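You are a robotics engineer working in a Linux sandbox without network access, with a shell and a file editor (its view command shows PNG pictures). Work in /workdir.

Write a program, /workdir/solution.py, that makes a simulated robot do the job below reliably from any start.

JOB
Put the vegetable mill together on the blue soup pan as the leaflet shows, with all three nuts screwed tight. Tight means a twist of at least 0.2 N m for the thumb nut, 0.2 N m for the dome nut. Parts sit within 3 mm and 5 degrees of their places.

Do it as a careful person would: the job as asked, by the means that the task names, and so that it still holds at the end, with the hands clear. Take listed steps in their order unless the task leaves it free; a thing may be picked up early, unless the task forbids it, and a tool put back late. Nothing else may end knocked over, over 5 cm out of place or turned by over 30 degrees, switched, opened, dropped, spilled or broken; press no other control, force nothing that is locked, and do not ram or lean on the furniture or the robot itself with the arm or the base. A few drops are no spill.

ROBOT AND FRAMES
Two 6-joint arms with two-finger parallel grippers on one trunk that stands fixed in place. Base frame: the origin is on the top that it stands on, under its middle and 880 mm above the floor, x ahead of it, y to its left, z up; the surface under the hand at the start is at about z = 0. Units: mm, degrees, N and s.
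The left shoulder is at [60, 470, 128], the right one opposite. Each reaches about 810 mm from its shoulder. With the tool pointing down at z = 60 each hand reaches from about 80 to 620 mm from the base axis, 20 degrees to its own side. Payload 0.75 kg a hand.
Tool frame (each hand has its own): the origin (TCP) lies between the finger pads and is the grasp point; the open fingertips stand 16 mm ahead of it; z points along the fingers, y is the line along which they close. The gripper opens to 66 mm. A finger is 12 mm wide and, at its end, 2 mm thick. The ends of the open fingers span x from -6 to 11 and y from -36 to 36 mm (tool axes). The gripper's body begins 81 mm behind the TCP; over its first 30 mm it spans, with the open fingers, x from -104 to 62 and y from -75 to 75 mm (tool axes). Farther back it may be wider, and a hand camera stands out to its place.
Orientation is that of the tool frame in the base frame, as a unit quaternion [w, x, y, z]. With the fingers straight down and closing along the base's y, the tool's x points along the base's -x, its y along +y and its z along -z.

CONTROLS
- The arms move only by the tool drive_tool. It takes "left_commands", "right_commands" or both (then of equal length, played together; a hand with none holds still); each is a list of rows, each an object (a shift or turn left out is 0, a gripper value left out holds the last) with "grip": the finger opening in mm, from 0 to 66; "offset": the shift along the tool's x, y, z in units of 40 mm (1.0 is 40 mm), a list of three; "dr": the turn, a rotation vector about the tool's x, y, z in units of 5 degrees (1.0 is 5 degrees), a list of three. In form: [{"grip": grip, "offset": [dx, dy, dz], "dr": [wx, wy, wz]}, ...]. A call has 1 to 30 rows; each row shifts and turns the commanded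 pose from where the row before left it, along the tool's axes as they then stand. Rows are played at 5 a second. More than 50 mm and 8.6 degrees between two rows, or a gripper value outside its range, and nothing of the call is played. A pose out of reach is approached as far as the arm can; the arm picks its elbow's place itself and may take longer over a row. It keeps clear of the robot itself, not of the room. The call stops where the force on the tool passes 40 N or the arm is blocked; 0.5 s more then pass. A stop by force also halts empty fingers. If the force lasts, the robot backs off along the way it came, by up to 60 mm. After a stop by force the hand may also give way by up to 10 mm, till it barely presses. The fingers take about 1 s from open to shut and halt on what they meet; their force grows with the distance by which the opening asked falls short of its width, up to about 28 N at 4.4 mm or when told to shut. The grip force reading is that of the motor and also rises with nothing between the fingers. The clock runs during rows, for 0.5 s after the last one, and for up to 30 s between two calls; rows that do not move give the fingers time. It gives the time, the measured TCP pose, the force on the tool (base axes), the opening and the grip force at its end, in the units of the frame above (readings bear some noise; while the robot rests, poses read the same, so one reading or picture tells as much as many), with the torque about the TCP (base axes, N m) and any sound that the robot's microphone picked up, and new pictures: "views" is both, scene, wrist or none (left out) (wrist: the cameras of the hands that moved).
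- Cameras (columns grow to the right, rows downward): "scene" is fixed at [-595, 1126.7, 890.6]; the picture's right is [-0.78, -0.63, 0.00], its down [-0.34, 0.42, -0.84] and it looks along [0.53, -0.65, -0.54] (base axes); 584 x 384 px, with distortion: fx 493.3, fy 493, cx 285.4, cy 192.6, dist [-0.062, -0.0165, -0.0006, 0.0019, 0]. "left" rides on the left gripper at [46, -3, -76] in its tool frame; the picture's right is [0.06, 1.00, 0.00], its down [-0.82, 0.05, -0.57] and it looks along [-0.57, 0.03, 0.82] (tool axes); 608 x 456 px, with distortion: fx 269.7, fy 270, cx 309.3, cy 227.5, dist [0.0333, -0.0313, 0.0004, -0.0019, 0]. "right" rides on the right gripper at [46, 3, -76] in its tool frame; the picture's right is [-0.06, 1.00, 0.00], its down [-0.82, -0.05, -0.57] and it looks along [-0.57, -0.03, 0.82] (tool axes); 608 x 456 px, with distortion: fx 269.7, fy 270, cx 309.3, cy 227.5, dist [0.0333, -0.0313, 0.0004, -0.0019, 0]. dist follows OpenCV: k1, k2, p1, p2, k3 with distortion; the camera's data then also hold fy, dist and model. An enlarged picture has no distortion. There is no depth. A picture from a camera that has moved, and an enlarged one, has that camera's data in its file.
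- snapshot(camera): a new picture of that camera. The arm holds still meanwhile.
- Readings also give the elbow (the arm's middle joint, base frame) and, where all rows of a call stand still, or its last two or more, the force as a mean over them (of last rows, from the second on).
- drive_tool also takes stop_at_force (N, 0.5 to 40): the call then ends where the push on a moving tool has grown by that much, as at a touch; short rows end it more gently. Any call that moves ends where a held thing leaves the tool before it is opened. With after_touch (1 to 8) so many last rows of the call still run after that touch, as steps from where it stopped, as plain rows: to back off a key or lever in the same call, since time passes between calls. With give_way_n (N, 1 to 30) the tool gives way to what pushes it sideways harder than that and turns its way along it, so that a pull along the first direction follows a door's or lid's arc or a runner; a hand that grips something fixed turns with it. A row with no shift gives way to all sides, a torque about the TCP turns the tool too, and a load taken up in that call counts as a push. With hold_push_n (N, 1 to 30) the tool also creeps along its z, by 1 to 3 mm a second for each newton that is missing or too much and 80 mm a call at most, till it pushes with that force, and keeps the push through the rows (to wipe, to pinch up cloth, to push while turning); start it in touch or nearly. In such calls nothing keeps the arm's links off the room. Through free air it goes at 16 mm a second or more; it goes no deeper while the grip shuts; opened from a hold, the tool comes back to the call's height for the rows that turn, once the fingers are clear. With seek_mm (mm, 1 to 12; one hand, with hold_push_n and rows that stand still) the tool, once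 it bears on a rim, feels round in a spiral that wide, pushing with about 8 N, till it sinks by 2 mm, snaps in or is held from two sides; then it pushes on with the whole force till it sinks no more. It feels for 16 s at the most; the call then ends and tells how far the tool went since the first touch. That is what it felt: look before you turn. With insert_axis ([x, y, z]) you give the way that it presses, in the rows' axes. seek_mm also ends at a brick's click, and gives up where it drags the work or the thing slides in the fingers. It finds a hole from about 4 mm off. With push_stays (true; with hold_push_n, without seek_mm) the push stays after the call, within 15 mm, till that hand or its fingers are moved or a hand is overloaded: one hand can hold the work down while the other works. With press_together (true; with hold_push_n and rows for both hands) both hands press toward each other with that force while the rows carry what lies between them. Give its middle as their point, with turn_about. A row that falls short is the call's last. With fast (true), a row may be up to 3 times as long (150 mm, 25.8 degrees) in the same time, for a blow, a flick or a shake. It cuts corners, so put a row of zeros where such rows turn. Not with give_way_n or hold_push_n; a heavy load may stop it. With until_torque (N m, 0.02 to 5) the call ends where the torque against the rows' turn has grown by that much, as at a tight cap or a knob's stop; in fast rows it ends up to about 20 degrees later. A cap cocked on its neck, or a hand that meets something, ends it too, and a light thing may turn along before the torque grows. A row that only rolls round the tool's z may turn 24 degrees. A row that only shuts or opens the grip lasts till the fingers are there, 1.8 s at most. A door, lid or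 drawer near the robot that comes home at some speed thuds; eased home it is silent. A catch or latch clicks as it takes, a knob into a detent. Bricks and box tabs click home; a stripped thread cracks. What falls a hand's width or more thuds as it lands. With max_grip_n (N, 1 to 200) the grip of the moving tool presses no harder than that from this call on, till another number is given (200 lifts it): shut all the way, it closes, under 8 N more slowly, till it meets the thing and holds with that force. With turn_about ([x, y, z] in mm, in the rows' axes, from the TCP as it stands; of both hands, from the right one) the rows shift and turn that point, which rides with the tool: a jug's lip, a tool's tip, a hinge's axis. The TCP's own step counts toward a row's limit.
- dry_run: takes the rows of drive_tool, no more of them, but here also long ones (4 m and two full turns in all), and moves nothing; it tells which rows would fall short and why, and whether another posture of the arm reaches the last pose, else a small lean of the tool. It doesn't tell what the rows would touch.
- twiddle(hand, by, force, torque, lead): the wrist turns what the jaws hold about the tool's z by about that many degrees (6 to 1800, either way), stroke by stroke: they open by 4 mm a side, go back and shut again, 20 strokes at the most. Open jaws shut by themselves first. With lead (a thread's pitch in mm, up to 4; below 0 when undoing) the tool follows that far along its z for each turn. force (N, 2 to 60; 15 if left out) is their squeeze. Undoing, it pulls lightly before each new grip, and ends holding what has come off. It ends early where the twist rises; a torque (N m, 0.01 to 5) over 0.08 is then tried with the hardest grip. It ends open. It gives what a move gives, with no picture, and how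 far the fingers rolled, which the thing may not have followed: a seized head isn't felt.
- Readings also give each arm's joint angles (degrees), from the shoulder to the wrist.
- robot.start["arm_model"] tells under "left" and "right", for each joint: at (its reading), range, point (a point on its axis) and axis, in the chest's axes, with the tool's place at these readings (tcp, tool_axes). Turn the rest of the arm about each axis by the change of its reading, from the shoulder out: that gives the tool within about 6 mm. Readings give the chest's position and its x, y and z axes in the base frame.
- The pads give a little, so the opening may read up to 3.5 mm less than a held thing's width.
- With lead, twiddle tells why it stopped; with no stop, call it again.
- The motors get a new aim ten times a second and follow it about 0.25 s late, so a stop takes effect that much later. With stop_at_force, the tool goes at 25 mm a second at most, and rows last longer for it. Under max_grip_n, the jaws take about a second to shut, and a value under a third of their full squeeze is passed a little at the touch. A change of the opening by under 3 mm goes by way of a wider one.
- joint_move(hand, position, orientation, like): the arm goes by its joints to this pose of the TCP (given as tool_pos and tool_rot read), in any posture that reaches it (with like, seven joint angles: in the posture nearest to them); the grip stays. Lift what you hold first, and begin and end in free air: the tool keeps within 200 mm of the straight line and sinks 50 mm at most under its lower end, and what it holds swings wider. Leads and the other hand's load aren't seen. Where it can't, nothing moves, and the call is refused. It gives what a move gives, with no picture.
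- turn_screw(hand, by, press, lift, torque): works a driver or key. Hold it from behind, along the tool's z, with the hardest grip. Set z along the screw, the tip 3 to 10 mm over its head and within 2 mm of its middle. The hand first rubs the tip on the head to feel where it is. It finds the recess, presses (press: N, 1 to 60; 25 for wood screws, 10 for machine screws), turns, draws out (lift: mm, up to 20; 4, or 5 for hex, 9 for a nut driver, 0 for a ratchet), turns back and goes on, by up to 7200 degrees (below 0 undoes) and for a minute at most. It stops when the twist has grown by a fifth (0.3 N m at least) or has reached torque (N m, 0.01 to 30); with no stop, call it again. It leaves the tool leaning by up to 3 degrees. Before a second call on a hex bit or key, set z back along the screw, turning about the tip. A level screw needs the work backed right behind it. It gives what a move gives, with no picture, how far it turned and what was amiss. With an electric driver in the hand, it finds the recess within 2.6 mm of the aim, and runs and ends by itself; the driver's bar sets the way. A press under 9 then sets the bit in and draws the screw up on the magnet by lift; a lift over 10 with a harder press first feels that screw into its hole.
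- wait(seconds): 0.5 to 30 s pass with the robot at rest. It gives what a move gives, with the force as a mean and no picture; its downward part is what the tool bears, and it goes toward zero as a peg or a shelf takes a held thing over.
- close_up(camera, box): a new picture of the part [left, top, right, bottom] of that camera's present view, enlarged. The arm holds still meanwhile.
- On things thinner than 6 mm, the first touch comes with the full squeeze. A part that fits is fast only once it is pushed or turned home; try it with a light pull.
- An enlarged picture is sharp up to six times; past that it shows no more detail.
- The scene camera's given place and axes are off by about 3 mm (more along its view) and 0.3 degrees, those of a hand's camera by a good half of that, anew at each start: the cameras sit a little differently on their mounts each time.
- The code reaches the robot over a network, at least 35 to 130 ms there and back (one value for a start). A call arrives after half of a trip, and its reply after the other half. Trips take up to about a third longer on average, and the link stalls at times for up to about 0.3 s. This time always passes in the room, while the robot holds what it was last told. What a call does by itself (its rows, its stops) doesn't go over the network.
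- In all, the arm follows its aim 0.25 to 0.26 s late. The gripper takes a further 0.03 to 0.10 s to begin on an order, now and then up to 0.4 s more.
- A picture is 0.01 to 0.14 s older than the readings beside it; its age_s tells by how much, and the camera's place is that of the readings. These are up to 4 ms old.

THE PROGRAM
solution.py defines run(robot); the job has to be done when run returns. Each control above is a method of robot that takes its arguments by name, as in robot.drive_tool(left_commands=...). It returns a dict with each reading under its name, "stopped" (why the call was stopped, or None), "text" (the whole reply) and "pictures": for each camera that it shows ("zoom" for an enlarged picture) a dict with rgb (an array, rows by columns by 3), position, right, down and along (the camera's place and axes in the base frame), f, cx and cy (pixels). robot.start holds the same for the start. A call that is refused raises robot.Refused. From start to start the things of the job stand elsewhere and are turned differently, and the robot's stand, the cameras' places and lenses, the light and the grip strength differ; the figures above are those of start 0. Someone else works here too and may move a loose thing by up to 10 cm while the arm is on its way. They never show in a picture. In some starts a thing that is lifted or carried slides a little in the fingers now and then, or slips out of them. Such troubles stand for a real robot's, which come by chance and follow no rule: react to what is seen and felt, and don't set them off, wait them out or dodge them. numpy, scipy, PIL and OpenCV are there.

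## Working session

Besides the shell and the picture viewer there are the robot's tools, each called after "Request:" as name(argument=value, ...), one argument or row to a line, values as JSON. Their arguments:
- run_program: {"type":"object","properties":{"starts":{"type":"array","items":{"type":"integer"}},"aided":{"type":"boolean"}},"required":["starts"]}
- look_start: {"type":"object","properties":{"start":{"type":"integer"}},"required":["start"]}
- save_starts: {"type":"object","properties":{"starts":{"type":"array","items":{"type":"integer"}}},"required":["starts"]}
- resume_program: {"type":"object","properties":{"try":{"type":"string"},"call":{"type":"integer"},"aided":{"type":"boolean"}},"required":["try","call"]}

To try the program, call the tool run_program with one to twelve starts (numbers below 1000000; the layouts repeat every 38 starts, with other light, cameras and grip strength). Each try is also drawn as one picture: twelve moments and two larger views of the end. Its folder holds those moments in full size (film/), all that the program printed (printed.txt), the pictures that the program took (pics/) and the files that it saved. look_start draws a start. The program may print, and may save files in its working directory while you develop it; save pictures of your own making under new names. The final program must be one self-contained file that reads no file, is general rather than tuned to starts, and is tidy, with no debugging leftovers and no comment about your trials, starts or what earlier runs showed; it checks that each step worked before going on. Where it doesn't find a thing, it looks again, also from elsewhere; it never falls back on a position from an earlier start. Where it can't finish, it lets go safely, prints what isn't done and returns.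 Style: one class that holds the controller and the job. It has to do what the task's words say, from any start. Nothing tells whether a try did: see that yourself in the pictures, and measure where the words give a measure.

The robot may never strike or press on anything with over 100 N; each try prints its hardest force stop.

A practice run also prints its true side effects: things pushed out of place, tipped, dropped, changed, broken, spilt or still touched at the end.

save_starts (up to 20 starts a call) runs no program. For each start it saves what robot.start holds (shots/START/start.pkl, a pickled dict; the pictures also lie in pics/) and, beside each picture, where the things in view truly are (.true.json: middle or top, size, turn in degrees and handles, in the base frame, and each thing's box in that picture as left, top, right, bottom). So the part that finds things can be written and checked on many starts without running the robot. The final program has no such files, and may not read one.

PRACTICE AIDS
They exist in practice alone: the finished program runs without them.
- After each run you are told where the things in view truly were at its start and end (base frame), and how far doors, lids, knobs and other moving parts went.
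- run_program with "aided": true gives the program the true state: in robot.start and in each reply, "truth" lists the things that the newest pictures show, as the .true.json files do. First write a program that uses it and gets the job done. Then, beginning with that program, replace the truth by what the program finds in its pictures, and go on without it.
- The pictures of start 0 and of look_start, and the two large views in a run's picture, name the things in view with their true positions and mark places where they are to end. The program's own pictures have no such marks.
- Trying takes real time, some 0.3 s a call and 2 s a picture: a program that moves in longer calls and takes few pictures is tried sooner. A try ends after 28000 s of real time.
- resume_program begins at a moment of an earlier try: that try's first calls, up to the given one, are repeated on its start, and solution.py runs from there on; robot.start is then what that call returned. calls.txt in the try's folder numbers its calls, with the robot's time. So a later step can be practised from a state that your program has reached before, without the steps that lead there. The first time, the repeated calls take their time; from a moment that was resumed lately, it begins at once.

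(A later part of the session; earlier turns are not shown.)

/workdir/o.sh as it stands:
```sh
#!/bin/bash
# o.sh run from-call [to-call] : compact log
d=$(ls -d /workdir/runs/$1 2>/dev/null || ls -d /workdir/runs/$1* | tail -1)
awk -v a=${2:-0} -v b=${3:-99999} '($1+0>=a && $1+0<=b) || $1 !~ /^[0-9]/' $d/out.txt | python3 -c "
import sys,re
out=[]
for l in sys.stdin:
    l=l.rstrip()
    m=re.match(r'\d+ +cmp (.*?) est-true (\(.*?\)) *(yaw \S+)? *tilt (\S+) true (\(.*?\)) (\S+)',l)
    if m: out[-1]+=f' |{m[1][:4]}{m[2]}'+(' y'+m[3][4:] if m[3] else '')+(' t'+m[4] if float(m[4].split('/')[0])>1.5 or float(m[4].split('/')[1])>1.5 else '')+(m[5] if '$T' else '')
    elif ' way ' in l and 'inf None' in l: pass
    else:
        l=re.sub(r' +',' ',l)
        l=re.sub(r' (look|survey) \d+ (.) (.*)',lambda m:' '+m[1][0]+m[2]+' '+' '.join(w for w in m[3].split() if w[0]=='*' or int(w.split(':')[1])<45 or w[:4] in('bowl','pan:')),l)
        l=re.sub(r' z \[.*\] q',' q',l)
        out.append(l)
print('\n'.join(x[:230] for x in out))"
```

```bash
cd /workdir; T=1 ./o.sh 049_start141 30 330 | grep -v -E "route|settle" | cut -c1-200 | head -130
```

```text
32 sr bowl:20 *bar:107 boar:37 *padd:85 *nut1:117
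32 sr 
32 sr spri:0
32 sr *nut1:0
32 sr nut2:0 |bar(14.1 -28.1 -9.4) y-3(360 -133 21) |padd(19.0 -31.5 -10.3) y-24 t1.8/0(432 -30 12) |nut (11.5 -27.4 -9.7)(380 -188 9)
38 sr pan:16 *boar:83 *spri:104 *nut2:113 *leaf:87
38 sr 
38 sr *spri:0
38 sr *nut2:0 |boar(20.6 -22.6 -0.1) y-2(360 -88 0) |spri(14.8 -28.1 0.0)(475 -188 9) |nut (15.5 -26.7 -0.1)(428 -188 9) |leaf(5.2 -17.4 0.1)(254 -452 0)
41 sr pan:0
41 STEP fit_bowl try 0 clock 58 cpu 18
41 way bowl 0.0 left (37 -78 53) lean 30 (352 210 73)
46 ll *bowl:69 pan:62 |bowl(0.7 12.5 0.2) y0(407 489 0)
48 ll *bowl:69 pan:66 |bowl(0.5 12.3 0.1) y0(407 489 0)
50 ll *bowl:73 |bowl(0.6 12.3 0.2) y0(407 489 0)
59 closed bowl 3.0
61 ll *bowl:68 |bowl(-0.3 12.0 2.7) y2(401 488 41)
61 INHAND bowl (1.3 -3.1 0.4 -0.6 -0.8 0.8)
63 ll *pan:76 *bowl:71 padd:38 |bowl(7.5 13.3 4.0) y2 t1.6/2(344 196 151) |pan(6.7 11.5 0.0) y1(345 199 0)
65 ll *pan:73 *bowl:66 |bowl(-6.1 3.2 1.1) y-2(343 199 114) |pan(-6.1 2.5 0.1) y-2(345 199 0)
67 ll *bowl:67 spri:27 *pan:64 |bowl(-9.0 -3.4 2.0) y-3(346 199 94) |pan(-9.2 -5.2 0.0) y-2(345 199 0)
67 TROUBLE the pan has moved @ ['fit_bowl', 'install', 'move', 'place']
67 STEP fit_bowl try 1 clock 93 cpu 21
67 seated bowl False (-0.3 1.0 22.9 0.4 0.2 -1.4)
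67 way bowl 0.0 left (34 -77 51) lean 31 (336 195 73)
69 ll *pan:76 *bowl:70 padd:43 |bowl(-9.1 -3.1 -0.6) y-3(346 198 155) |pan(-10.1 -4.8 0.2) y-2(345 199 0)
71 ll *pan:75 *bowl:66 |bowl(-7.4 -1.0 1.5) y-1 t1.7/1(342 196 118) |pan(-8.7 -3.5 0.5) y-1(345 199 0)
74 ll *bowl:67 spri:37 *pan:79 |bowl(-10.8 -6.8 0.1) y-3 t1.7/0(344 195 95) |pan(-11.3 -10.2 0.5) y-3(345 199 0)
84 SINK (2.3 2.7 8.3 0.3 -0.2 -0.0) 14.9/-1 13.5/1 10.9/4 10.4/3 9.9/5 8.4/9
86 ll spri:39 *bowl:65 bar:38
86 ll spri:0 |bowl(-7.8 -2.1 14.4) y-2 t4.3/4(346 192 69)
86 TROUBLE the bowl does not go home @ ['fit_bowl', 'install', 'move', 'place']
87 STEP fit_bowl try 2 clock 111 cpu 24
87 seated bowl False (1.5 1.0 27.7 1.3 -1.6 -1.3)
87 way bowl 0.0 left (35 -76 50) lean 31 (334 190 74)
89 ll *pan:77 padd:0 *bowl:69 |bowl(-11.4 -6.1 2.8) y-2 t2.3/1(342 186 154) |pan(-11.7 -9.5 0.6) y-2(345 199 0)
91 ll *pan:80 padd:0 *bowl:66 |bowl(-10.2 -5.2 1.0) y-2 t1.6/1(344 197 118) |pan(-11.8 -9.2 0.6) y-2(345 199 0)
95 ll padd:0 *bowl:65 spri:27 *pan:83
95 ll spri:0 |bowl(-10.0 -5.7 0.7) y-2 t1.8/1(344 194 95) |pan(-11.8 -9.0 0.7) y-2(345 199 0)
106 SINK (1.4 1.4 -1.6 -0.0 0.0 0.1) 13.6/-1 11.5/-1 9.3/0 6.0/1 4.1/2 2.3/0 -0.5/0 -1.6/0
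108 ll spri:32 *bowl:62
108 ll spri:0 |bowl(-7.5 0.3 5.5) y-2(344 197 72)
114 ll *bowl:55 padd:15 nut2:31 pan:44 nut1:38
114 ll nut1:0
114 ll nut2:0 |bowl(-5.8 -2.5 0.9) y-1(344 198 73)
114 seated bowl False (-4.5 1.6 0.0 0.1 0.0 1.3)
114 way bowl 0.4 left (-37 -78 53) lean 30 (337 190 74)
118 ll *bowl:55 boar:35 disc:34 leaf:33 dome:3
118 ll cran:30 |bowl(-3.5 -2.5 0.9) y-2(344 198 73)
120 ll *bowl:57 boar:30 leaf:33 |bowl(-4.5 -2.3 1.0) y-2(344 198 73)
123 ll *bowl:61 cran:41 boar:23 leaf:30 bar:31
123 ll cran:0 |bowl(-4.6 -2.2 1.1) y-2(344 198 73)
127 closed bowl 2.2
129 ll pan:68 *bowl:62 |bowl(-8.1 -7.2 3.2) y-3(344 200 114)
129 INHAND bowl (-4.5 0.1 0.9 -0.5 -0.1 1.0)
131 ll *pan:75 *bowl:64 boar:32 padd:23 |bowl(-8.1 -6.5 1.7) y-2(344 196 155) |pan(-7.3 -10.2 1.2) y-1(345 199 0)
133 ll *pan:70 *bowl:61 |bowl(-7.9 -6.3 3.1) y-2(344 193 113) |pan(-7.3 -9.9 1.2) y-1(345 199 0)
135 ll *bowl:61 *pan:57 |bowl(-7.1 -7.7 4.6) y-4(344 195 95) |pan(-7.1 -9.8 1.2) y-1(345 199 0)
142 SINK (1.2 -0.1 9.6 -0.1 0.3 0.7) 13.6/1 12.5/2 11.8/4 9.9/7
143 ll *bowl:64 pan:68 |bowl(-7.2 -9.5 8.9) y-3 t4.1/3(345 192 76)
143 TROUBLE the bowl does not go home @ ['fit_bowl', 'install', 'move', 'place']
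144 STEP fit_bowl try 3 clock 163 cpu 36
144 seated bowl False (3.6 -2.0 29.9 -0.6 -2.1 -0.5)
144 way bowl 0.0 left (-33 -79 53) lean 30 (338 191 74)
146 ll *pan:74 *bowl:65 boar:35 |bowl(-7.4 -5.9 5.5) y-2 t1.4/2(343 193 151) |pan(-7.2 -9.4 1.2) y-0(345 199 0)
148 ll *pan:70 *bowl:60 |bowl(-6.8 -6.1 2.4) y-1(344 196 115) |pan(-7.3 -9.2 1.2) y-0(345 199 0)
151 ll *bowl:61 *pan:63 |bowl(-7.0 -7.0 4.4) y-2(345 196 94) |pan(-7.1 -9.1 1.2) y-0(345 199 0)
162 SINK (1.3 0.9 0.2 0.2 -0.2 -0.0) 15.0/0 12.0/-1 9.3/1 7.3/3 4.7/3 2.7/4 0.4/5 0.3/6
163 ll *bowl:65 |bowl(-3.8 -5.7 11.5) y-3 t3.4/3(346 197 67)
168 ll *bowl:55 cran:44 boar:31 dome:11 disc:37 pan:41
168 ll cran:32 |bowl(-5.1 -2.0 1.1) y-1(347 196 73)
168 seated bowl False (-2.5 3.7 -0.0 0.1 -0.0 1.3)
168 way bowl 1.0 left (-37 -78 53) lean 30 (339 192 74)
172 ll *bowl:54 cran:41 boar:24 disc:0 pan:39 dome:0
172 ll cran:32 |bowl(-4.0 -1.1 1.1) y-0(347 196 73)
175 ll *bowl:58 cran:41
175 ll cran:0 |bowl(-3.5 -0.9 1.1) y-0(347 196 73)
178 ll *bowl:62 cran:43 boar:23
178 ll cran:0 |bowl(-3.4 -0.8 1.1) y-0(347 196 73)
186 closed bowl 2.2
188 ll pan:63 *bowl:62 |bowl(-6.6 -4.6 5.1) y-1 t1.7/1(346 199 111)
188 INHAND bowl (-3.5 1.4 -1.3 -0.4 0.0 1.2)
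190 ll *pan:74 *bowl:61 |bowl(-4.8 -2.0 3.4) y-1(345 197 154) |pan(-5.7 -5.9 1.4) y-1(346 197 0)
192 ll *pan:70 *bowl:61 |bowl(-5.1 -4.0 2.3) y-2(347 197 114) |pan(-5.6 -5.9 1.4) y-1(346 197 0)
195 ll *bowl:60 *pan:67 |bowl(-5.5 -4.4 -0.5) y-2(346 196 95) |pan(-5.7 -5.8 1.4) y-1(346 197 0)
205 SINK (1.4 1.1 -0.8 0.1 -0.0 0.1) 13.4/0 11.1/-0 8.3/0 5.3/0 3.5/2 1.5/0 -0.5/1
206 ll *bowl:60 |bowl(-3.8 -3.1 1.5) y-1(346 197 73)
211 ll *bowl:55 cran:39 boar:29 disc:30 dome:0
211 ll cran:30 |bowl(-3.0 -1.7 1.3) y-1(346 197 73)
211 seated bowl True (-2.8 2.7 -0.0 0.1 -0.0 0.7)
211 STEP install disc try 0 clock 222 cpu 50
211 way disc 15.7 right (-6 0 22) lean 45 (120 60 0)
211 way disc 0.0 left (0 0 21) lean 0 (343 196 77)
211 way disc 15.9 right (-6 0 22) lean 45 (120 90 0)
215 lr *disc:59 |disc(-0.8 -11.3 1.2) t1.8/0(288 -30 9)
215 TROUBLE the disc has moved @ ['install', 'move', 'pick', 'pick', 'reach']
215 STEP install disc try 1 clock 235 cpu 52
215 way disc 0.8 left (0 0 21) lean 0 (343 197 77)
220 ll spri:33 nut1:24 nut2:21 *disc:84 boar:29
220 ll spri:0 |disc(-9.5 -2.9 8.4)(288 -30 9)
224 ll nut2:25 nut1:21 *disc:76 boar:42 padd:40 spri:40
224 ll nut1:22
224 ll nut2:29 |disc(-8.2 -2.7 6.5)(288 -30 9)
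228 ll nut2:24 nut1:24 *disc:73 boar:36 padd:0 spri:33
228 ll nut1:20
228 ll nut2:26 |disc(-7.6 -2.8 5.9)(288 -30 9)
235 closed disc 20.7
237 ll bar:37 *disc:69 |disc(-5.8 0.6 7.1)(286 -29 45)
237 INHAND disc (-0.5 0.7 0.6 -0.1 -0.0 -0.3)
239 ll *bowl:95 *disc:72 |disc(-4.3 -0.6 4.0) t1.8/2(345 197 159) |bowl(-3.0 -0.9 1.2) y-1(346 197 73)
241 ll *disc:76 *bowl:105 |disc(-4.1 -1.5 4.4)(347 196 113) |bowl(-3.0 -0.7 1.2) y-1(346 197 73)
243 ll *disc:77 *bowl:95 |disc(-4.4 -2.2 3.1)(346 199 91) |bowl(-2.9 -0.5 1.3) y-1(346 197 73)
252 SINK (0.5 -0.7 1.0 -0.1 -0.4 0.1) 9.6/2 7.0/3 4.0/2 1.6/4 1.2/5 0.9/7
253 ll *disc:75 |disc(-3.5 -0.9 2.2)(348 197 76)
257 ll bowl:81 *disc:62 |disc(-3.7 -0.7 1.2)(348 197 76)
257 seated disc True (1.0 -0.2 -0.1 -0.0 0.3 2.3)
257 STEP fit_paddle try 0 clock 280 cpu 58
257 way paddle 2.7 left (4 1 72) lean 30 (344 196 82)
263 ll *padd:73 nut2:32 nut1:38 spri:41 leaf:16 boar:28
263 ll nut1:20
263 ll spri:0
263 ll nut2:18 |padd(-4.6 -3.4 5.7) y-1(432 -30 12)
266 ll *padd:75 nut2:31 spri:0 boar:41
266 ll spri:11 |padd(-5.1 -3.4 5.6) y-1(432 -30 12)
269 ll *padd:73 nut2:22 spri:24 boar:41 leaf:1
269 ll spri:0 |padd(-5.0 -3.4 5.6) y-1(432 -30 12)
273 closed paddle 10.0
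276 ll cran:39 *padd:71
276 ll cran:0 |padd(-6.9 -3.5 7.1) y-1(433 -29 45)
276 INHAND paddle (1.2 0.7 -0.6 0.3 0.3 -0.6)
```

```bash
cd /workdir; T=1 ./o.sh 049_start141 0 41 | grep -v -E "settle" | cut -c1-230;  T=1 ./o.sh 049_start141 335 402 | grep -v -E "route" | cut -c1-200 | head -70
```

```text
0 STEP get_bearings try 0 clock 0 cpu 0
3 route r (180 -400 326) q (30 -37 103 0 114 30) 0.0s
4 route l (150 187 320) q (-64 -8 83 -13 108 -80) 0.0s
11 sl *disc:84 pan:44 bowl:35 boar:21 padd:24 *cran:92 *dome:103
11 sl *cran:29
11 sl *dome:0
11 sl spri:0
11 sl nut1:0
11 sl nut2:0 |disc(14.9 -13.9 -26.1) t11.0/0(288 -30 9) |cran(12.1 6.1 -0.4) y3 t3.3/0(300 -188 9) |dome(2.3 13.8 13.4)(92 -38 0)
12 route l (386 470 320) q (4 -13 91 -8 88 -156) 0.0s
18 sl pan:62 *bowl:101 bar:0 boar:19 padd:21
18 sl spri:0
18 sl nut1:25
18 sl nut2:27 |bowl(-2.8 3.4 0.2) y0(407 489 0)
19 route l (326 173 320) q (-45 7 64 -8 103 -137) 0.0s
24 sl bowl:58 *pan:105 boar:20 padd:17
24 sl spri:0
24 sl nut1:7
24 sl nut2:10 |pan(3.5 2.3 0.0) y1(345 199 0)
25 route l (180 400 326) q (-30 -37 102 -1 116 -30) 0.0s
26 route r (242 -312 320) q (42 -17 90 -1 111 -14) 0.0s
32 sr bowl:20 *bar:107 boar:37 *padd:85 *nut1:117
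32 sr 
32 sr spri:0
32 sr *nut1:0
32 sr nut2:0 |bar(14.1 -28.1 -9.4) y-3(360 -133 21) |padd(19.0 -31.5 -10.3) y-24 t1.8/0(432 -30 12) |nut (11.5 -27.4 -9.7)(380 -188 9)
33 route r (380 -169 320) q (49 14 54 -9 100 -139) 0.0s
38 sr pan:16 *boar:83 *spri:104 *nut2:113 *leaf:87
38 sr 
38 sr *spri:0
38 sr *nut2:0 |boar(20.6 -22.6 -0.1) y-2(360 -88 0) |spri(14.8 -28.1 0.0)(475 -188 9) |nut (15.5 -26.7 -0.1)(428 -188 9) |leaf(5.2 -17.4 0.1)(254 -452 0)
39 route r (343 -186 320) q (55 6 67 -14 98 -122) 0.0s
41 sr pan:0
41 STEP fit_bowl try 0 clock 58 cpu 18
41 way bowl 0.0 left (37 -78 53) lean 30 (352 210 73)
 bowl (-1.4 3.7 0.1 0.3 -0.1 1.0)
 disc (0.6 0.3 -0.1 -0.2 0.3 2.4)
 paddle (1.0 0.9 -0.2 2.8 1.7 0.3)
335 ll *spri:57 bar:40 |spri(2.3 -2.7 -0.1)(148 68 0)
337 ll *spri:59 bar:37 dome:0 |spri(2.4 -2.8 0.5)(148 68 0)
339 ll *spri:67 dome:0 |spri(1.8 -2.5 1.4)(148 68 0)
341 settle 1 (-0.4 0.6 -0.8 0.2 0.0 0.0)
343 closed spring 16.6
345 ll *spri:68 |spri(2.0 -2.9 -1.3)(148 68 43)
345 INHAND spring (-0.0 0.1 -1.7 1.2 -0.7 -0.2)
347 ll bowl:89 *padd:63 boar:28 *spri:66 |spri(3.0 -6.1 -5.7) t1.5/2(340 197 216) |padd(1.0 -3.7 1.1) y-0 t2.1/0(348 196 81)
348 settle 1 (-0.1 -0.4 2.6 -0.1 -0.0 -0.2)
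350 ll bowl:83 *padd:65 *spri:65 boar:20
350 ll *spri:71 *padd:62 |spri(8.9 -10.7 -2.7) t21.1/2(345 198 198) |padd(1.2 -3.9 1.0) y-0 t2.0/0(348 196 81)
352 settle 2 (0.3 -0.3 0.1 0.0 0.1 0.1)
357 SINK (0.5 0.3 70.1 -0.0 -0.3 -0.3) 73.4/3 70.4/4 70.4/6 70.1/16
358 ll bowl:89 *spri:64 |spri(3.7 -5.4 -3.3) t2.9/17(345 198 180)
358 TROUBLE the spring does not go home @ ['install', 'move', 'place']
359 STEP install spring try 1 clock 408 cpu 82
359 way spring 0.1 left (5 4 39) lean 21 (349 193 107)
361 ll bowl:82 *padd:56 boar:40 *spri:60 |spri(3.4 -4.4 -1.4) t2.7/19(347 197 211) |padd(2.8 -4.6 1.3) y-0 t2.9/0(348 196 81)
362 settle 1 (-0.7 0.9 0.4 0.1 0.2 0.0)
364 ll bowl:83 *padd:62 *spri:64
364 ll *spri:75 *padd:51 |spri(1.5 -4.2 -3.2) t1.3/18(346 198 193) |padd(3.1 -3.9 1.3) y-0 t4.7/0(348 196 81)
365 settle 1 (-0.2 -0.4 -0.5 0.0 -0.1 0.2)
371 SINK (-1.4 0.5 69.8 0.1 0.3 -0.1) 73.8/3 73.7/2 70.0/4 69.8/8 69.8/12
372 ll bowl:80 *spri:63 |spri(3.2 -3.5 -2.5) t4.2/14(344 196 180)
372 TROUBLE the spring does not go home @ ['install', 'move', 'place']
373 STEP install spring try 2 clock 423 cpu 85
373 way spring 0.1 left (6 5 39) lean 19 (349 192 107)
375 ll bowl:79 *padd:60 boar:42 *spri:64 |spri(2.5 -2.1 -2.6) t4.6/14(345 194 213) |padd(2.6 -3.9 1.1) y-0 t4.6/0(348 196 81)
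376 settle 1 (0.3 -1.0 -1.4 0.0 -0.2 -0.2)
378 ll bowl:78 *padd:62 *spri:67 boar:29
378 ll *spri:70 *padd:57 |spri(2.8 -2.7 -2.7) t4.7/14(345 193 191) |padd(2.6 -3.7 1.2) y-0 t4.5/0(348 196 81)
380 settle 2 (-0.0 0.3 -0.1 -0.0 0.0 0.0)
385 SINK (-0.5 0.4 70.1 -0.3 0.2 -0.0) 74.1/3 71.6/3 70.3/5 70.2/12
386 ll bowl:80 *spri:62 |spri(3.0 -2.2 -2.6) t4.2/14(344 195 180)
386 TROUBLE the spring does not go home @ ['install', 'move', 'place']
387 STEP install spring try 3 clock 434 cpu 88
387 way spring 0.1 left (6 4 39) lean 19 (349 192 107)
389 ll bowl:79 *padd:58 boar:41 *spri:67 |spri(2.4 -2.6 -3.4) t3.8/15(347 194 213) |padd(2.1 -3.8 1.1) y-0 t3.6/0(348 196 81)
390 settle 1 (0.4 0.4 -1.3 0.2 -0.0 -0.1)
392 ll bowl:79 *padd:59 *spri:66
392 ll *spri:72 *padd:61 |spri(2.1 -2.7 -2.6) t3.7/15(347 196 191) |padd(2.0 -3.6 1.1) y-0 t3.6/0(348 196 81)
393 settle 1 (-0.2 0.2 -0.1 0.0 0.1 0.3)
399 SINK (0.2 0.4 69.8 -0.2 -0.2 -0.1) 74.1/4 73.9/2 70.5/4 69.9/12 69.8/17
400 ll bowl:82 *spri:64 |spri(2.1 -2.8 -2.8) t3.4/15(347 196 180)
400 TROUBLE the spring does not go home @ ['install', 'move', 'place']
401 STEP install spring try 4 clock 446 cpu 91
401 way spring 0.1 left (6 5 39) lean 19 (349 192 107)
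 bowl (-1.4 3.7 0.1 0.3 -0.1 1.0)
 disc (0.6 0.3 -0.1 -0.2 0.3 2.4)
 paddle (1.0 0.9 -0.2 2.8 1.7 0.3)
```

```bash
cd /workdir; T=1 ./o.sh 049_start142 211 260 | grep -v -E "route" | cut -c1-200 | head -60; echo; T=1 ./o.sh 049_start151 160 200 | cut -c1-200 | head -50;  echo; T=1 ./o.sh 049_start127 577 720 | grep -v route| cut -c1-200 | head -110
```

```text
211 ll bowl:82 *padd:69 |padd(-1.8 2.6 0.1) y0(353 162 81)
211 seated paddle True (0.5 -1.0 -0.1 -0.5 0.1 -0.2)
211 STEP install spring try 0 clock 257 cpu 38
211 way spring 22.7 right (-3 6 38) lean 45 (351 165 106)
211 way spring 0.8 right (-2 0 38) lean 15 (150 60 0)
211 way spring 0.0 left (0 0 37) lean 0 (351 165 106)
211 way spring 0.8 right (-2 0 38) lean 15 (150 90 0)
215 lr *spri:77 |spri(1.3 1.7 -0.4)(475 -238 9)
217 lr *spri:72 |spri(1.5 2.0 -0.5) t2.1/0(475 -238 9)
219 lr *spri:70 |spri(1.8 2.3 -0.8) t2.4/0(475 -238 9)
222 settle 2 (0.1 -0.6 0.1 -0.4 -0.0 0.0)
224 closed spring 17.9
226 lr *spri:82 |spri(0.5 2.7 0.5)(474 -238 50)
226 INHAND spring (-2.7 0.5 0.7 0.6 1.6 0.2)
228 lr *spri:60 |spri(-4.0 2.4 -0.1)(156 57 35)
229 settle 1 (-0.9 -0.3 0.4 0.1 -0.2 0.2)
230 lr *spri:67 |spri(-3.3 17.1 -0.1) t31.9/0(153 58 15)
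234 settle 4 (-0.4 -1.3 2.1 0.5 -0.3 -0.0)
242 SINK (-1.1 -1.6 1.7 0.2 0.3 0.1) 12.7/2 4.1/-0 3.1/-1 7.6/-2 6.2/1 1.5/0 1.5/4
243 lr *spri:62 |spri(-4.3 2.8 -5.3) t0.8/32(152 56 0)
248 lr *spri:39
248 lr *spri:0 |spri(-4.3 -8.2 4.0) t0.0/90(152 67 -4)
248 TROUBLE the spring is not where it was @ ['install', 'move', 'place', 'expect']
248 STEP install spring try 1 clock 304 cpu 49
252 sr bowl:80
252 sr spri:0
256 sr pan:67 bowl:91 spri:36
256 sr spri:0
260 sr spri:41
260 sr spri:0
 bowl (2.3 0.8 0.2 -0.1 0.1 0.3)
 disc (-0.5 0.5 -0.0 -0.2 0.1 -0.6)
 paddle (0.6 -1.2 -0.1 -0.2 0.2 -0.4)

160 SINK (0.1 0.3 -0.4 -0.1 0.2 0.1) 14.5/1 13.6/0 10.9/1 9.8/4 7.3/2 4.4/3 1.9/3 -0.4/5
161 ll *padd:81 bowl:87 |padd(-1.0 2.4 0.1) y0(348 151 80)
165 ll bowl:102 *padd:83 |padd(-1.4 2.8 -0.1) y1(348 151 81)
165 seated paddle True (1.0 0.0 -0.1 -0.0 0.1 0.3)
165 way paddle 0.2 left (0 0 70) lean 0 (347 153 81)
166 route l (347 154 201) q (-49 13 77 1 88 71) 0.0s
168 ll bowl:85 *padd:79 leaf:9 |padd(-0.9 2.1 -0.2) y1(348 151 81)
170 ll bowl:79 *padd:78 leaf:8 |padd(-0.8 2.0 -0.3) y1(348 151 81)
172 ll bowl:82 *padd:78 |padd(-0.8 1.9 -0.5) y1(348 151 81)
174 settle 1 (-0.7 -0.3 0.1 0.0 0.0 -0.2)
176 closed paddle 10.1
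178 ll bowl:84 *padd:83 |padd(-0.3 1.8 -0.1) y1(348 152 123)
178 INHAND paddle (-0.3 0.6 -0.6 0.2 0.1 0.3)
178 route l (347 152 236) q (-49 14 70 1 95 -64) 0.0s
179 TEXT left joints allow a turn about the tool's z of: [140.0, -200.0] | head pan, tilt: [16.7, 62.9] | stopped in row 8 (left hand): the held thing left the tool; the commanded pose is now the meas
179 TROUBLE stopped in row 8 (left hand): the held thing left the tool; the commanded pose is now the measured one @ ['fit_paddle', 'move', 'place', 'travel', 'follow', 'command', 'command', 'drive']
180 STEP fit_paddle try 1 clock 206 cpu 32
181 route l (180 400 326) q (-31 -37 103 2 113 -28) 0.0s
182 route r (203 -197 270) q (64 -0 85 -2 111 -12) 0.0s
184 sr disc:20 pan:76 bowl:94 padd:0
185 route r (238 -184 256) q (65 -0 87 -12 101 -60) 0.0s
187 sr padd:0
188 route r (180 -400 326) q (30 -38 105 1 114 30) 0.0s
189 route l (305 476 301) q (2 -18 94 -0 105 151) 0.0s
191 sl pan:71 bowl:71 padd:0
192 route l (357 474 268) q (-8 -21 106 13 80 144) 0.0s
194 sl padd:0
195 route l (118 207 267) q (-68 -11 96 -14 104 -54) 0.0s
197 sl disc:31 pan:80 bowl:94 padd:29
198 route l (262 330 281) q (-26 -19 100 -10 101 -71) 0.0s
200 sl disc:29 pan:79 bowl:93 padd:37
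 bowl (1.9 -1.2 0.1 0.1 -0.0 0.3)
 disc (0.9 0.9 -0.2 0.2 0.0 -0.0)

577 STEP fit_crank try 0 clock 798 cpu 83
581 ll *bowl:91 *padd:72
581 ll *bowl:103 *padd:76 |bowl(-0.6 5.4 0.6) y2(351 296 73) |padd(-1.8 5.5 -0.1) y1(352 296 81)
585 ll *bowl:64 *padd:72
585 ll *bowl:92 *padd:83 |bowl(-0.3 5.6 0.6) y2(351 296 73) |padd(-1.5 5.8 -0.4) y1(352 296 81)
585 way crank 0.8 left (17 0 19) lean 0 (350 302 158)
588 ll *cran:69 |cran(4.8 2.3 0.2) y1(158 52 0)
590 ll *cran:73 |cran(4.7 2.2 0.2) y1(158 52 0)
592 ll *cran:74 |cran(4.7 2.1 0.2) y1(158 52 0)
595 settle 2 (-0.7 0.3 -0.9 0.0 -0.0 0.0)
597 closed crank 20.0
599 ll *cran:72 boar:39 |cran(3.9 -0.1 1.4) y1(159 52 45)
599 INHAND crank (-0.4 0.0 1.5 -0.2 1.3 -0.4)
602 ll bowl:90 *cran:73 *padd:94 |cran(0.4 6.6 0.7) y1(346 297 212) |padd(-1.1 5.6 -0.4) y1(352 296 81)
603 settle 1 (0.4 0.3 1.8 0.1 0.0 0.2)
605 ll bowl:91 *cran:77 *padd:93
605 ll *cran:80 *padd:78 |cran(0.9 6.3 0.2) y1(348 297 190) |padd(-1.0 5.7 -0.3) y1(352 296 81)
608 settle 3 (-0.2 0.9 0.0 0.1 -0.0 0.1)
618 SINK (0.9 0.6 6.6 0.2 -0.2 -0.3) 22.9/8 22.1/9 20.3/9 14.2/3 10.9/0 9.3/3 7.2/2 6.7/4 6.4/7
619 ll bowl:87 *cran:69 |cran(3.2 9.5 15.5) y1 t9.5/11(347 294 153)
619 TROUBLE the crank does not go home @ ['fit_crank', 'install', 'move', 'place']
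620 STEP fit_crank try 1 clock 852 cpu 92
620 seated crank False (-0.7 -1.2 44.2 -1.6 9.7 1.1)
620 way crank 4.4 left (15 0 16) lean 10 (350 303 158)
622 ll bowl:89 *cran:77 *padd:94 |cran(2.1 6.1 2.6) y0 t1.8/3(346 297 207) |padd(0.6 5.4 -0.0) y2 t1.6/0(352 296 81)
623 settle 1 (1.0 0.2 -0.6 0.2 0.2 0.2)
625 ll bowl:94 *cran:74 *padd:96
625 ll *cran:87 *padd:85 |cran(1.3 6.4 2.4) y0 t2.4/2(349 298 186) |padd(0.5 5.4 0.1) y2 t1.6/0(352 296 81)
631 settle 6 (-0.7 -0.3 1.5 0.0 0.1 0.1)
643 SINK (1.1 -0.7 -1.2 -0.1 -0.3 0.0) 19.4/6 15.0/4 11.4/3 9.2/4 6.9/4 4.0/2 1.9/0 0.3/2 -1.2/6
644 ll bowl:90 *cran:63 |cran(2.5 8.2 9.1) y0 t5.3/8(349 295 150)
648 ll bowl:88 *cran:53 |cran(2.8 9.2 9.0) y1 t3.4/8(349 293 150)
648 seated crank False (-1.7 4.0 0.2 -2.8 2.3 0.2)
648 way crank 0.9 left (17 0 19) lean 0 (348 303 159)
651 ll bowl:87 *cran:69 |cran(2.5 8.2 11.2) y1 t6.4/8(349 293 150)
653 ll bowl:91 *cran:71 |cran(2.6 8.3 11.1) y1 t6.7/8(349 293 150)
655 ll bowl:92 *cran:69 |cran(2.7 8.4 10.9) y1 t7.0/8(349 293 150)
656 settle 0 (0.5 -0.2 -0.6 -0.1 0.1 0.1)
658 closed crank 20.0
660 ll bowl:83 *cran:75 |cran(4.0 9.6 11.4) y1 t8.6/8(349 292 195)
660 INHAND crank (-0.6 0.1 1.1 0.2 1.6 -0.1)
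662 ll bowl:89 *cran:76 *padd:85 |cran(2.6 6.0 2.4) y1 t3.9/4(344 297 209) |padd(0.2 5.2 1.0) y0 t3.8/0(352 296 81)
663 settle 1 (-0.6 0.8 2.0 0.0 -0.2 -0.0)
665 ll bowl:88 *cran:78 *padd:91
665 ll *cran:80 *padd:87 |cran(2.9 5.5 3.3) y0 t4.0/4(343 298 189) |padd(0.2 5.3 1.1) y0 t3.8/0(352 296 81)
667 settle 2 (0.6 0.1 0.2 0.1 0.0 0.0)
679 SINK (-0.5 -2.6 1.9 -0.4 -0.4 -0.2) 20.0/9 17.3/7 15.1/8 12.2/8 7.5/6 5.0/7 3.7/8 2.4/8 2.0/9
680 ll bowl:90 *cran:76 |cran(6.2 13.5 50.5) y1 t36.9/40(339 288 125)
680 TROUBLE the crank does not go home @ ['fit_crank', 'install', 'move', 'place']
681 STEP fit_crank try 2 clock 908 cpu 99
681 seated crank False (-2.4 -1.2 48.5 -1.1 36.4 1.0)
681 way crank 0.3 left (12 0 14) lean 38 (348 303 159)
683 ll bowl:88 *cran:68 *padd:97 |cran(3.2 6.9 4.7) y0 t4.5/6(345 297 204) |padd(0.3 4.8 1.1) y1 t3.7/0(353 297 81)
684 settle 1 (0.0 -0.3 2.2 -0.3 -0.2 0.1)
686 ll bowl:90 *cran:68 *padd:96
686 ll *cran:75 *padd:86 |cran(3.1 5.7 4.5) y1 t4.8/5(344 297 188) |padd(0.2 4.8 1.1) y1 t3.7/0(353 297 81)
689 settle 3 (-0.3 0.6 -1.0 -0.1 -0.3 0.0)
697 SINK (-0.2 -0.7 12.1 0.1 0.0 0.1) 21.2/2 21.0/6 19.1/7 17.7/8 15.6/6 13.6/8 12.4/7
698 ll bowl:85 *cran:70 |cran(5.3 10.9 29.5) y1 t21.0/22(342 292 150)
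698 TROUBLE the crank does not go home @ ['fit_crank', 'install', 'move', 'place']
699 STEP fit_crank try 3 clock 924 cpu 101
699 seated crank False (-2.3 0.4 45.3 -1.2 20.1 -0.6)
699 way crank 0.0 left (9 0 9) lean 60 (120 60 0)
699 way crank 1.0 left (19 0 20) lean 15 (348 302 159)
699 way crank 0.0 left (9 0 9) lean 60 (120 90 0)
703 ll *cran:78 |cran(2.2 3.0 1.4) y1(112 56 33)
704 TEXT left joints allow a turn about the tool's z of: [150.0, -200.0] | stops so far: 1, the hardest at 47 N | stopped in row 2 (left hand): the force on the tool passed its limit at 47 N (the read
704 TROUBLE stopped in row 2 (left hand): the force on the tool passed its limit at 47 N (the readings are from after the stop); the commanded pose is now the measured one @ ['fit_crank', 'install', '
705 STEP fit_crank try 4 clock 944 cpu 103
705 way crank 0.0 left (9 0 9) lean 60 (120 60 0)
705 way crank 1.0 left (17 0 19) lean 0 (348 302 159)
705 way crank 0.1 left (9 0 9) lean 60 (120 90 0)
707 ll *cran:77 |cran(1.2 2.4 1.1) y1 t1.1/2(113 56 34)
708 TEXT left joints allow a turn about the tool's z of: [150.0, -190.0] | stops so far: 2, the hardest at 48 N | stopped in row 2 (left hand): the force on the tool passed its limit at 48 N (the read
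708 TROUBLE stopped in row 2 (left hand): the force on the tool passed its limit at 48 N (the readings are from after the stop); the commanded pose is now the measured one @ ['fit_crank', 'install', '
709 STEP fit_crank try 5 clock 948 cpu 105
709 way crank 0.0 left (9 0 9) lean 60 (120 60 0)
709 way crank 2.2 left (22 0 21) lean 30 (348 302 159)
709 way crank 0.1 left (9 0 9) lean 60 (120 90 0)
709 way crank 1.2 left (17 0 19) lean 0 (348 302 159)
709 way crank 0.4 left (9 0 9) lean 60 (150 60 0)
711 ll *cran:76 |cran(0.9 2.1 1.3) y1(120 87 34)
712 TEXT left joints allow a turn about the tool's z of: [150.0, -190.0] | stops so far: 3, the hardest at 48 N | stopped in row 2 (left hand): the force on the tool passed its limit at 46 N (the read
712 TROUBLE stopped in row 2 (left hand): the force on the tool passed its limit at 46 N (the readings are from after the stop); the commanded pose is now the measured one @ ['fit_crank', 'install', '
713 STEP fit_crank try 6 clock 954 cpu 107
713 way crank 0.0 left (9 0 9) lean 60 (120 60 0)
713 way crank 0.9 left (17 0 19) lean 0 (348 302 159)
713 way crank 0.1 left (9 0 9) lean 60 (120 90 0)
714 TEXT left joints allow a turn about the tool's z of: [150.0, -190.0] | stops so far: 4, the hardest at 48 N | stopped in row 2 (left hand): the force on the tool passed its limit at 40 N (the read
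714 TROUBLE stopped in row 2 (left hand): the force on the tool passed its limit at 40 N (the readings are from after the stop); the commanded pose is now the measured one @ ['fit_crank', 'install', '
715 STEP fit_crank try 7 clock 957 cpu 108
715 way crank 0.0 left (9 0 9) lean 60 (120 60 0)
715 way crank 1.9 left (17 0 19) lean 0 (348 302 159)
715 way crank 0.1 left (9 0 9) lean 60 (120 90 0)
715 way crank 1.2 left (17 0 19) lean 0 (348 302 159)
715 way crank 0.4 left (9 0 9) lean 60 (150 60 0)
717 ll *cran:77 |cran(1.5 2.4 0.9) y1(117 87 34)
718 TEXT left joints allow a turn about the tool's z of: [150.0, -190.0] | stops so far: 5, the hardest at 53 N | stopped in row 2 (left hand): the force on the tool passed its limit at 53 N (the read
718 TROUBLE stopped in row 2 (left hand): the force on the tool passed its limit at 53 N (the readings are from after the stop); the commanded pose is now the measured one @ ['fit_crank', 'install', '
719 STEP leave try 0 clock 962 cpu 110
 bowl (2.6 1.6 0.3 -0.1 -0.1 1.6)
 disc (1.1 -0.5 -0.0 0.3 -0.2 -0.5)
 paddle (-1.1 0.2 0.6 5.3 0.9 -1.7)
 spring (-1.3 0.7 -0.1 0.3 -0.1 1.5)
 bar (-0.3 0.9 -0.1 0.2 0.0 -0.1)
 nut 1 (0.2 0.1 -0.7 -0.1 -0.1 -4.3)
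 nut 2 (0.0 0.1 -0.6 -0.2 0.4 3.8)
```

```bash
cd /workdir; grep -l "left the tool" runs/0*/out.txt | while read f; do echo $f; grep -B4 "TROUBLE.*left the tool" $f | grep -E "route|INHAND|TROUBLE" | cut -c1-150; done | tail -60; ls -d runs/0[34]* | wc -l; grep -n "def lifted" -A3 src/a_geometry.py; grep -n "def level" -A3 src/a_geometry.py; cat src/c_vision.py
```

```text
runs/038_start1/out.txt
386   INHAND bar (-1.3 -1.7 -1.1 0.2 -0.7 -0.0)
386   route r (118 60 53) z [85, 227, 227, 56] q (84 39 63 -1 81 -36) 0.2s
387 TROUBLE stopped in row 8 (right hand): the held thing left the tool; the commanded pose is now the measured one @ ['install', 'place', 'travel', '
runs/038_start2/out.txt
90 TROUBLE the disc is not where it was @ ['install', 'pick', 'pick', 'expect']
91 TROUBLE stopped in row 1 (left hand): the held thing left the tool; the commanded pose is now the measured one @ ['install', 'need', 'find', 'view_
287 TROUBLE stopped in row 6 (left hand): the held thing left the tool; the commanded pose is now the measured one @ ['install', 'pick', 'pick', 'with
runs/039_start2/out.txt
runs/046_start57/out.txt
74   INHAND bowl (-2.5 -0.7 0.9 -0.4 -0.0 1.6)
74   route l (251 363 209) z [94, 221, 221, 208] q (-31 -49 137 5 62 -98) 0.1s
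75 TROUBLE stopped in row 9 (left hand): the held thing left the tool; the commanded pose is now the measured one @ ['install', 'place', 'travel', 'fo
runs/048_start87/out.txt
588   INHAND crank (11.6 -2.4 1.5 2.5 -20.8 0.1)
588   route l (357 210 224) z [61, 188, 225, 225] q (-52 8 83 21 94 -94) 0.0s
589 TROUBLE stopped in row 1 (left hand): the held thing left the tool; the commanded pose is now the measured one @ ['fit_crank', 'install', 'place',
runs/049_start116/out.txt
52   INHAND bowl (2.1 9.1 -25.0 -2.1 -2.5 -3.9)
52   route l (420 261 230) z [102, 146, 235, 235] q (-17 26 59 -30 118 36) 0.1s
53 TROUBLE stopped in row 14 (left hand): the held thing left the tool; the commanded pose is now the measured one @ ['fit_bowl', 'install', 'move', '
runs/049_start151/out.txt
178   INHAND paddle (-0.3 0.6 -0.6 0.2 0.1 0.3)
178   route l (347 152 236) z [195, 195, 237, 237] q (-49 14 70 1 95 -64) 0.0s
179 TROUBLE stopped in row 8 (left hand): the held thing left the tool; the commanded pose is now the measured one @ ['fit_paddle', 'move', 'place', '
68
56:def lifted(pose, height):
57-    return upright(z=height) @ pose
58-
59-
68:def level(pose):
69-    """The pose as seen from above: on the counter and without its tilt."""
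70-    return upright(*pose[:2, 3], 0, yaw_of(pose))
71-
# ---------------------------------------------------------------- pictures

def camera_pose(picture):
    u, _, v = np.linalg.svd(np.array([picture['right'], picture['down'], picture['along']], float).T)
    return frame(picture['position'], u @ v)


def view_of(picture, hand, opening):
    """A picture with its lens, made ready for finding edges."""
    rgb = picture['rgb'].astype(np.float32)
    return SimpleNamespace(
        hand=hand, rgb=rgb, size=np.array(rgb.shape[1::-1]), smooth=cv2.GaussianBlur(np.sqrt(rgb + 12) * 22, (0, 0), .7),
        focal=np.array([picture['f'], picture.get('fy', picture['f'])]), centre=np.array([picture['cx'], picture['cy']]),
        lens=picture.get('dist', np.zeros(5)), fingers=fingers(opening), fields={}, colours=None, fits={})


def pixels(view, points):
    """Where points, given in the camera's axes, lie in the picture."""
    depth = np.maximum(points[..., 2], 1)
    x, y = points[..., 0] / depth, points[..., 1] / depth
    square, (k1, k2, p1, p2, k3) = np.minimum(x * x + y * y, 2.4), view.lens
    gain = 1 + square * (k1 + square * (k2 + square * k3))
    return view.centre + view.focal * np.stack([x * gain + 2 * p1 * x * y + p2 * (square + 2 * x * x),
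                                                y * gain + 2 * p2 * x * y + p1 * (square + 2 * y * y)], -1)


def in_picture(view, points):
    spots = pixels(view, points)
    return (points[..., 2] > 20) & (spots > 4).all(-1) & (spots < view.size - 5).all(-1)


def edge_field(view, blur):
    """The direction of the picture's edges, as a blurred field of doubled angles."""
    if blur not in view.fields:
        gx, gy = cv2.Sobel(view.smooth, -1, 1, 0, scale=1 / 8), cv2.Sobel(view.smooth, -1, 0, 1, scale=1 / 8)
        xx, yy, xy = (gx * gx).sum(2), (gy * gy).sum(2), (gx * gy).sum(2)
        view.fields[blur] = cv2.GaussianBlur(np.dstack([xx - yy, 2 * xy]) / (xx + yy + 100)[..., None], (0, 0), blur)
    return view.fields[blur]


def edges_across(view, spots, normals, reach, count=5):
    """Offsets and strengths (0 to 1) of the strongest edges along each normal."""
    offsets = np.arange(-reach - 2, reach + 2.1, .5)
    profile = 0
    for aside in (-1.5, 0, 1.5):
        grid = ((spots + aside * normals[:, ::-1] * [-1, 1])[:, None] + offsets[:, None] * normals[:, None]).astype('f4')
        profile += cv2.remap(view.smooth, grid, None, cv2.INTER_CUBIC, borderMode=cv2.BORDER_REPLICATE) / 3
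    slope = norm(profile[:, 2:] - profile[:, :-2], axis=2)
    a, b, c = slope[:, :-2], slope[:, 1:-1], slope[:, 2:]
    peaks = np.where((b > a) & (b >= c), b * b / (b * b + 64), 0)
    places = offsets[2:-2] + .25 * (a - c) / np.minimum(a - 2 * b + c, -1e-6)
    best = np.argsort(-peaks, 1)[:, :count]
    return np.take_along_axis(places, best, 1), np.take_along_axis(peaks, best, 1)


def fit_outline(view, pose, covariance, outline, rng):
    """Lay a thing's outline on the picture's edges, from its expected pose in the camera's axes.

    The search runs over steps in units of the prior: at random first, then by weighted least squares. It gives
    the share of the outline that lies on edges, and what the picture tells of the pose in information form."""
    values, vectors = np.linalg.eigh(covariance)
    unit = vectors * np.sqrt(np.maximum(values, 1e-12))

    def sampled(guess, most):
        there = pose @ step(unit @ guess)
        samples = outline(there)
        samples = samples[rng.permutation(len(samples))[:most]]
        if len(samples) < 10:
            return None
        points, spots = samples[:, :3], pixels(view, carry(there, samples[:, :3]))
        flow = np.stack([(pixels(view, carry(there, points + .05 * axis)) - spots) / .05 for axis in np.eye(3)], -1)
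        normals = np.einsum('nij,nj->ni', flow, samples[:, 3:])[:, ::-1] * [1, -1]
        normals /= norm(normals, axis=1, keepdims=True) + 1e-9
        turn, half = step(unit @ guess)[:3, :3], step(unit @ guess / 2)[:3, :3]
        flow = np.concatenate([flow @ turn.T, np.cross(points[:, None], flow) @ half.T], 2) @ unit
        return SimpleNamespace(spots=spots, normals=normals, across=np.einsum('ni,nij->nj', normals, flow),
                               slack=np.hypot(.6, .2 * view.focal[0] / carry(there, points)[:, 2]), guess=guess)

    def scatter(count, size):
        return rng.normal(size=(count, 6)) @ np.linalg.cholesky(inv(4 * np.eye(6) + 4 * motion / size ** 2)).T

    def climb(guesses, score, sizes):
        for size in sizes:
            best = guesses[np.argsort(.01 * (guesses ** 2).sum(1) - score(guesses, size))[:30]]
            guesses = np.vstack([best, best[rng.integers(0, 30, 450)] + scatter(450, 1.3 * size)])
        return guesses[0]

    def on_field(guesses, size):
        spots = np.rint(s.spots + (guesses @ s.across.T)[..., None] * s.normals).astype(int).clip(0, view.size - 1)
        doubled = np.c_[s.normals[:, 0] ** 2 - s.normals[:, 1] ** 2, 2 * s.normals.prod(1)]
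        return (edge_field(view, size)[spots[..., 1], spots[..., 0]] * doubled).sum(2).mean(1) * 2 * size

    def on_edges(guesses, size):
        grid = np.arange(-reach - 3, reach + 3.1, .25)
        table = (strengths[..., None] * np.exp(-((offsets[..., None] - grid) / size) ** 2 / 2)).max(1)
        cells = np.rint(((guesses - s.guess) @ s.across.T - grid[0]) * 4).astype(int).clip(0, len(grid) - 1)
        return table[np.arange(len(table)), cells].mean(1)

    if not (s := sampled(np.zeros(6), 220)):
        return None
    motion = 2 * s.across.T @ s.across / len(s.spots)
    width = np.sqrt(np.trace(motion))
    guesses = np.vstack([s.guess, 1.2 * rng.normal(size=(int(np.clip(200 * width, 1200, 5000)), 6))])
    if width > 4:
        sizes = [size for size in (8, 6, 6, 4, 4, 3, 3, 2, 2) if size < max(width / 1.5, 2.1)]
        if not (s := sampled(climb(guesses, on_field, sizes), 220)):
            return None
        guesses = np.vstack([s.guess, s.guess + scatter(1200, 6)])
    reach = int(np.clip(2.5 * width, 4, 9) + s.slack.mean())
    offsets, strengths = edges_across(view, s.spots, s.normals, reach)
    if not (s := sampled(climb(guesses, on_edges, s.slack.mean() * np.array([2, 1.6, 1.3, 1, 1, 1])), 1000)):
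        return None
    offsets, strengths = edges_across(view, s.spots, s.normals, int(3 * s.slack.mean() + 2), 4)
    guess = change = s.guess * 0
    for _ in range(8):
        guess = guess + 1.3 * change
        misses = offsets - (s.across @ guess)[:, None]
        hits = strengths * np.exp(-(misses / s.slack[:, None]) ** 2 / 2)
        weights = hits / (hits.sum(1, keepdims=True) + .15) / s.slack[:, None] ** 2 * min(2, 6 / np.sqrt(len(hits)))
        information, pull = (s.across.T * weights.sum(1)) @ s.across, s.across.T @ (weights * misses).sum(1)
        change = np.linalg.solve(information + np.eye(6), pull - s.guess - guess)
    guess, back = s.guess + guess, inv(unit)
    return SimpleNamespace(information=back.T @ information @ back, vector=back.T @ (pull + information @ guess),
                           quality=hits.max(1).mean(), count=len(hits), surprise=norm(guess), width=width)


def colour_maps(view, mask):
    """How far each pixel is of each colour, from -1 to 1, and 0 where the fingers hide the view."""
    red, green, blue = np.log(cv2.GaussianBlur(view.rgb, (0, 0), 1) + 8).transpose(2, 0, 1)
    light = np.log(view.rgb.mean(2) + 8)
    grain = np.sqrt(cv2.GaussianBlur((light - cv2.GaussianBlur(light, (0, 0), 2)) ** 2, (0, 0), 2.5))
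    cool = (.28 - red + blue) / .16
    brown = red - 1.3 * green
    wood = np.median(brown[(cool < 0) & (mask > 0)]) if ((cool < 0) & (mask > 0)).any() else 0
    maps = {'red': (red - green - .7 * (green - blue) - .2) / .15,
            'blue': cv2.dilate((blue - red - .04) / .16, np.ones((5, 5))),
            'grey': np.minimum(np.minimum(cool, (red - blue + .35) / .1), (green - 4.4) / .2),
            'black': np.minimum(cool + .5, (5.05 - red) / .25), 'brown': (brown - wood - .08) / .08,
            'brass': (green - blue - .5 * (red - green) - .42) / .15, 'dotted': (grain - .05) / .03}
    return {'any': mask, **{name: np.clip(values, -1, 1) * mask for name, values in maps.items()}}


def dots(xs, ys, z):
    return np.array([(x, y, z) for x in np.atleast_1d(xs) for y in np.atleast_1d(ys)], float)


def circle(radius, z, count=16, **more):
    return ring(radius, z, count, **more)[:, :3]


def looks(turns, agrees, *cues, period=360, size=20, rest=(.5, .5)):
    """How a thing is told by colour. Each cue names a colour, points that have it and points that do not; the
    worst cue has to reach agrees. rest says by how much (mm, degrees) it may be off lying flat on what bears it."""
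    return SimpleNamespace(yaws=np.arange(turns) * period / turns, agrees=agrees, cues=cues, period=period, size=size,
                           rest=rest)


def blade(radius, z, count=16):
    return circle(radius, z, count, span=(-95, -355), rise=20)


LOOKS = {
    'disc': looks(1, .6, ('grey', circle(53, 3), circle(68, 3)), ('dotted', circle(36, 3), ()), size=55, rest=(3, 3)),
    'pan': looks(30, .45, ('blue', circle(85, 85, 24), circle(70, 85)), ('grey', circle(72, 85), circle(102, 85)),
                 *[('blue', dots(s * 109, (-14, 0, 14), 69), dots(s * 105, (-38, 38), 69)) for s in BOTH],
                 period=180, size=85, rest=(.2, .15)),
    'bowl': looks(60, .45, ('grey', circle(89, 64), np.vstack([circle(108, 70, 6, span=(a, a + 140)) for a in (20, 200)])),
                  ('grey', dots((-116, 116), (-7, 7), 74), dots((-116, 116), (-25, 25), 74)),
                  ('red', dots(0, (-175, -160, -145, -130, -120), 72), dots((-24, 24), (-170, -130), 72)), size=95),
    'bar': looks(45, .5, ('red', dots(range(-90, 91, 20), 0, 8), dots(range(-90, 91, 30), (-22, 22), 8)),
                 *[('red', dots(s * 116, (-6, 6), 8), dots(s * 132, (-6, 6), 8)) for s in BOTH],
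                 period=180, size=60, rest=(10, 2)),
    'board': looks(45, .25, *[('brown', *(dots(range(-120, 121, 30), s * y, 9) for y in (116, 137))) for s in BOTH],
                   ('brown', *(dots((-x, x), range(-110, 111, 44), 9) for x in (128, 149))),
                   period=180, size=125, rest=(.3, .2)),
    'paddle': looks(36, .45, ('grey', blade(48, 4), blade(65, 4)), ('dotted', (), blade(36, 4, 8)),
                    ('grey', np.r_[dots(-10, (-30, -45), 4), dots((30, 45), 10, 24)], circle(40, 12, 4, span=(-70, -20))),
                    size=50, rest=(3, 5)),
    'leaflet': looks(1, 0, *[('grey', inside @ PAGE.T, outside @ PAGE.T) for inside, outside in (
        (dots(range(-198, 0, 22), 14, 0), dots(range(-198, 0, 22), -14, 0)),
        (dots(-199, range(15, 200, 30), 0), dots(-226, range(15, 200, 30), 0)),
        (dots(-199, (15, 30), 0), dots(-226, (5, 20), 0)),
        (dots(range(-180, 0, 40), (70, 140), 0), dots(range(-180, 0, 40), -45, 0)))], size=60, rest=(1, .5)),
    'crank': looks(36, .7, ('grey', dots((10, 20, 30, 40), (-4, 4), 10), dots((0, 15, 30, 45), (-20, 20), 8)),
                   ('grey', dots((-8, 48), (-4, 4), 10), np.r_[dots(-22, (-4, 4), 8), dots(KNOB, 0, 30), dots(KNOB, 0, 46)]),
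                   size=25, rest=(1, 2)),
    'dome': looks(1, .75, ('red', circle(6, 18, 6), ()), ('red', (), circle(23, 10, 12))),
    'spring': looks(1, .65, ('brass', np.vstack([circle(4, z, 4) for z in (12, 22, 32)]), circle(24, 20, 12))),
    'nut 1': looks(1, .8, ('black', circle(8, 15, 6), ()), ('black', (), circle(22, 10, 12))),
}
LOOKS['nut 2'] = LOOKS['nut 1']
SPOTTED = [name for name in LOOKS if name != 'leaflet']


def proposals(view, eye, look, height):
    """The poses, standing at that height, at which the picture's colours suit the look best."""
    cell, half, slant = (3, 153, 1.9) if look.size < 80 else (5, 110, 2.8)
    rim = 2 + int(max(norm(p[:2]) for cue in look.cues for p in (*cue[1], *cue[2])) / cell)
    axis = np.arange(-half - rim, half + rim + 1) * cell
    ground = np.stack(np.meshgrid(axis + eye[0, 3], axis + eye[1, 3], [0.], indexing='ij'), -1)[:, :, 0]
    levels, layers = {}, {}

    def layer(colour, z):
        if z not in levels:
            points = carry(inv(eye), ground + [0, 0, z])
            near = (points[..., 2] > 20) & (norm(points, axis=2) < min(680, slant * (eye[2, 3] - z)))
            levels[z] = np.where(near[..., None], pixels(view, points), -9).astype('f4')
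        if (colour, z) not in layers:
            layers[colour, z] = cv2.remap(view.colours[colour], levels[z], None, cv2.INTER_LINEAR)
        return layers[colour, z]

    def mean(colour, points, yaw):
        total = np.zeros((2 * half + 1,) * 2, 'f4')
        for x, y, z in carry(upright(yaw=yaw), points):
            i, j = rim + round(x / cell), rim + round(y / cell)
            total += layer(colour, height + 6 * round(z / 6))[i:i + 2 * half + 1, j:j + 2 * half + 1]
        return total / len(points)

    found = []
    for yaw in look.yaws:
        cues = np.array([np.mean([sign * mean(colour, points, yaw) for sign, points in zip(BOTH, sets) if len(points)], 0)
                         for colour, *sets in look.cues])
        score = cv2.GaussianBlur((cues.min(0) + cues.mean(0)) / 2, (0, 0), .7)
        for i, j in np.argwhere((score == cv2.dilate(score, np.ones((9, 9)))) & (cues.min(0) > .12) & (score > .2)):
            found.append((score[i, j], *ground[rim + i, rim + j, :2], yaw))
    kept = []
    for score, x, y, yaw in sorted(found, reverse=True):
        if all(np.hypot(x - u, y - v) > look.size or abs(wrapped(yaw - w, look.period)) > 50 for _, u, v, w in kept):
            kept.append((score, x, y, yaw))
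    return [(score, upright(x, y, height, yaw)) for score, x, y, yaw in kept[:20]]
```

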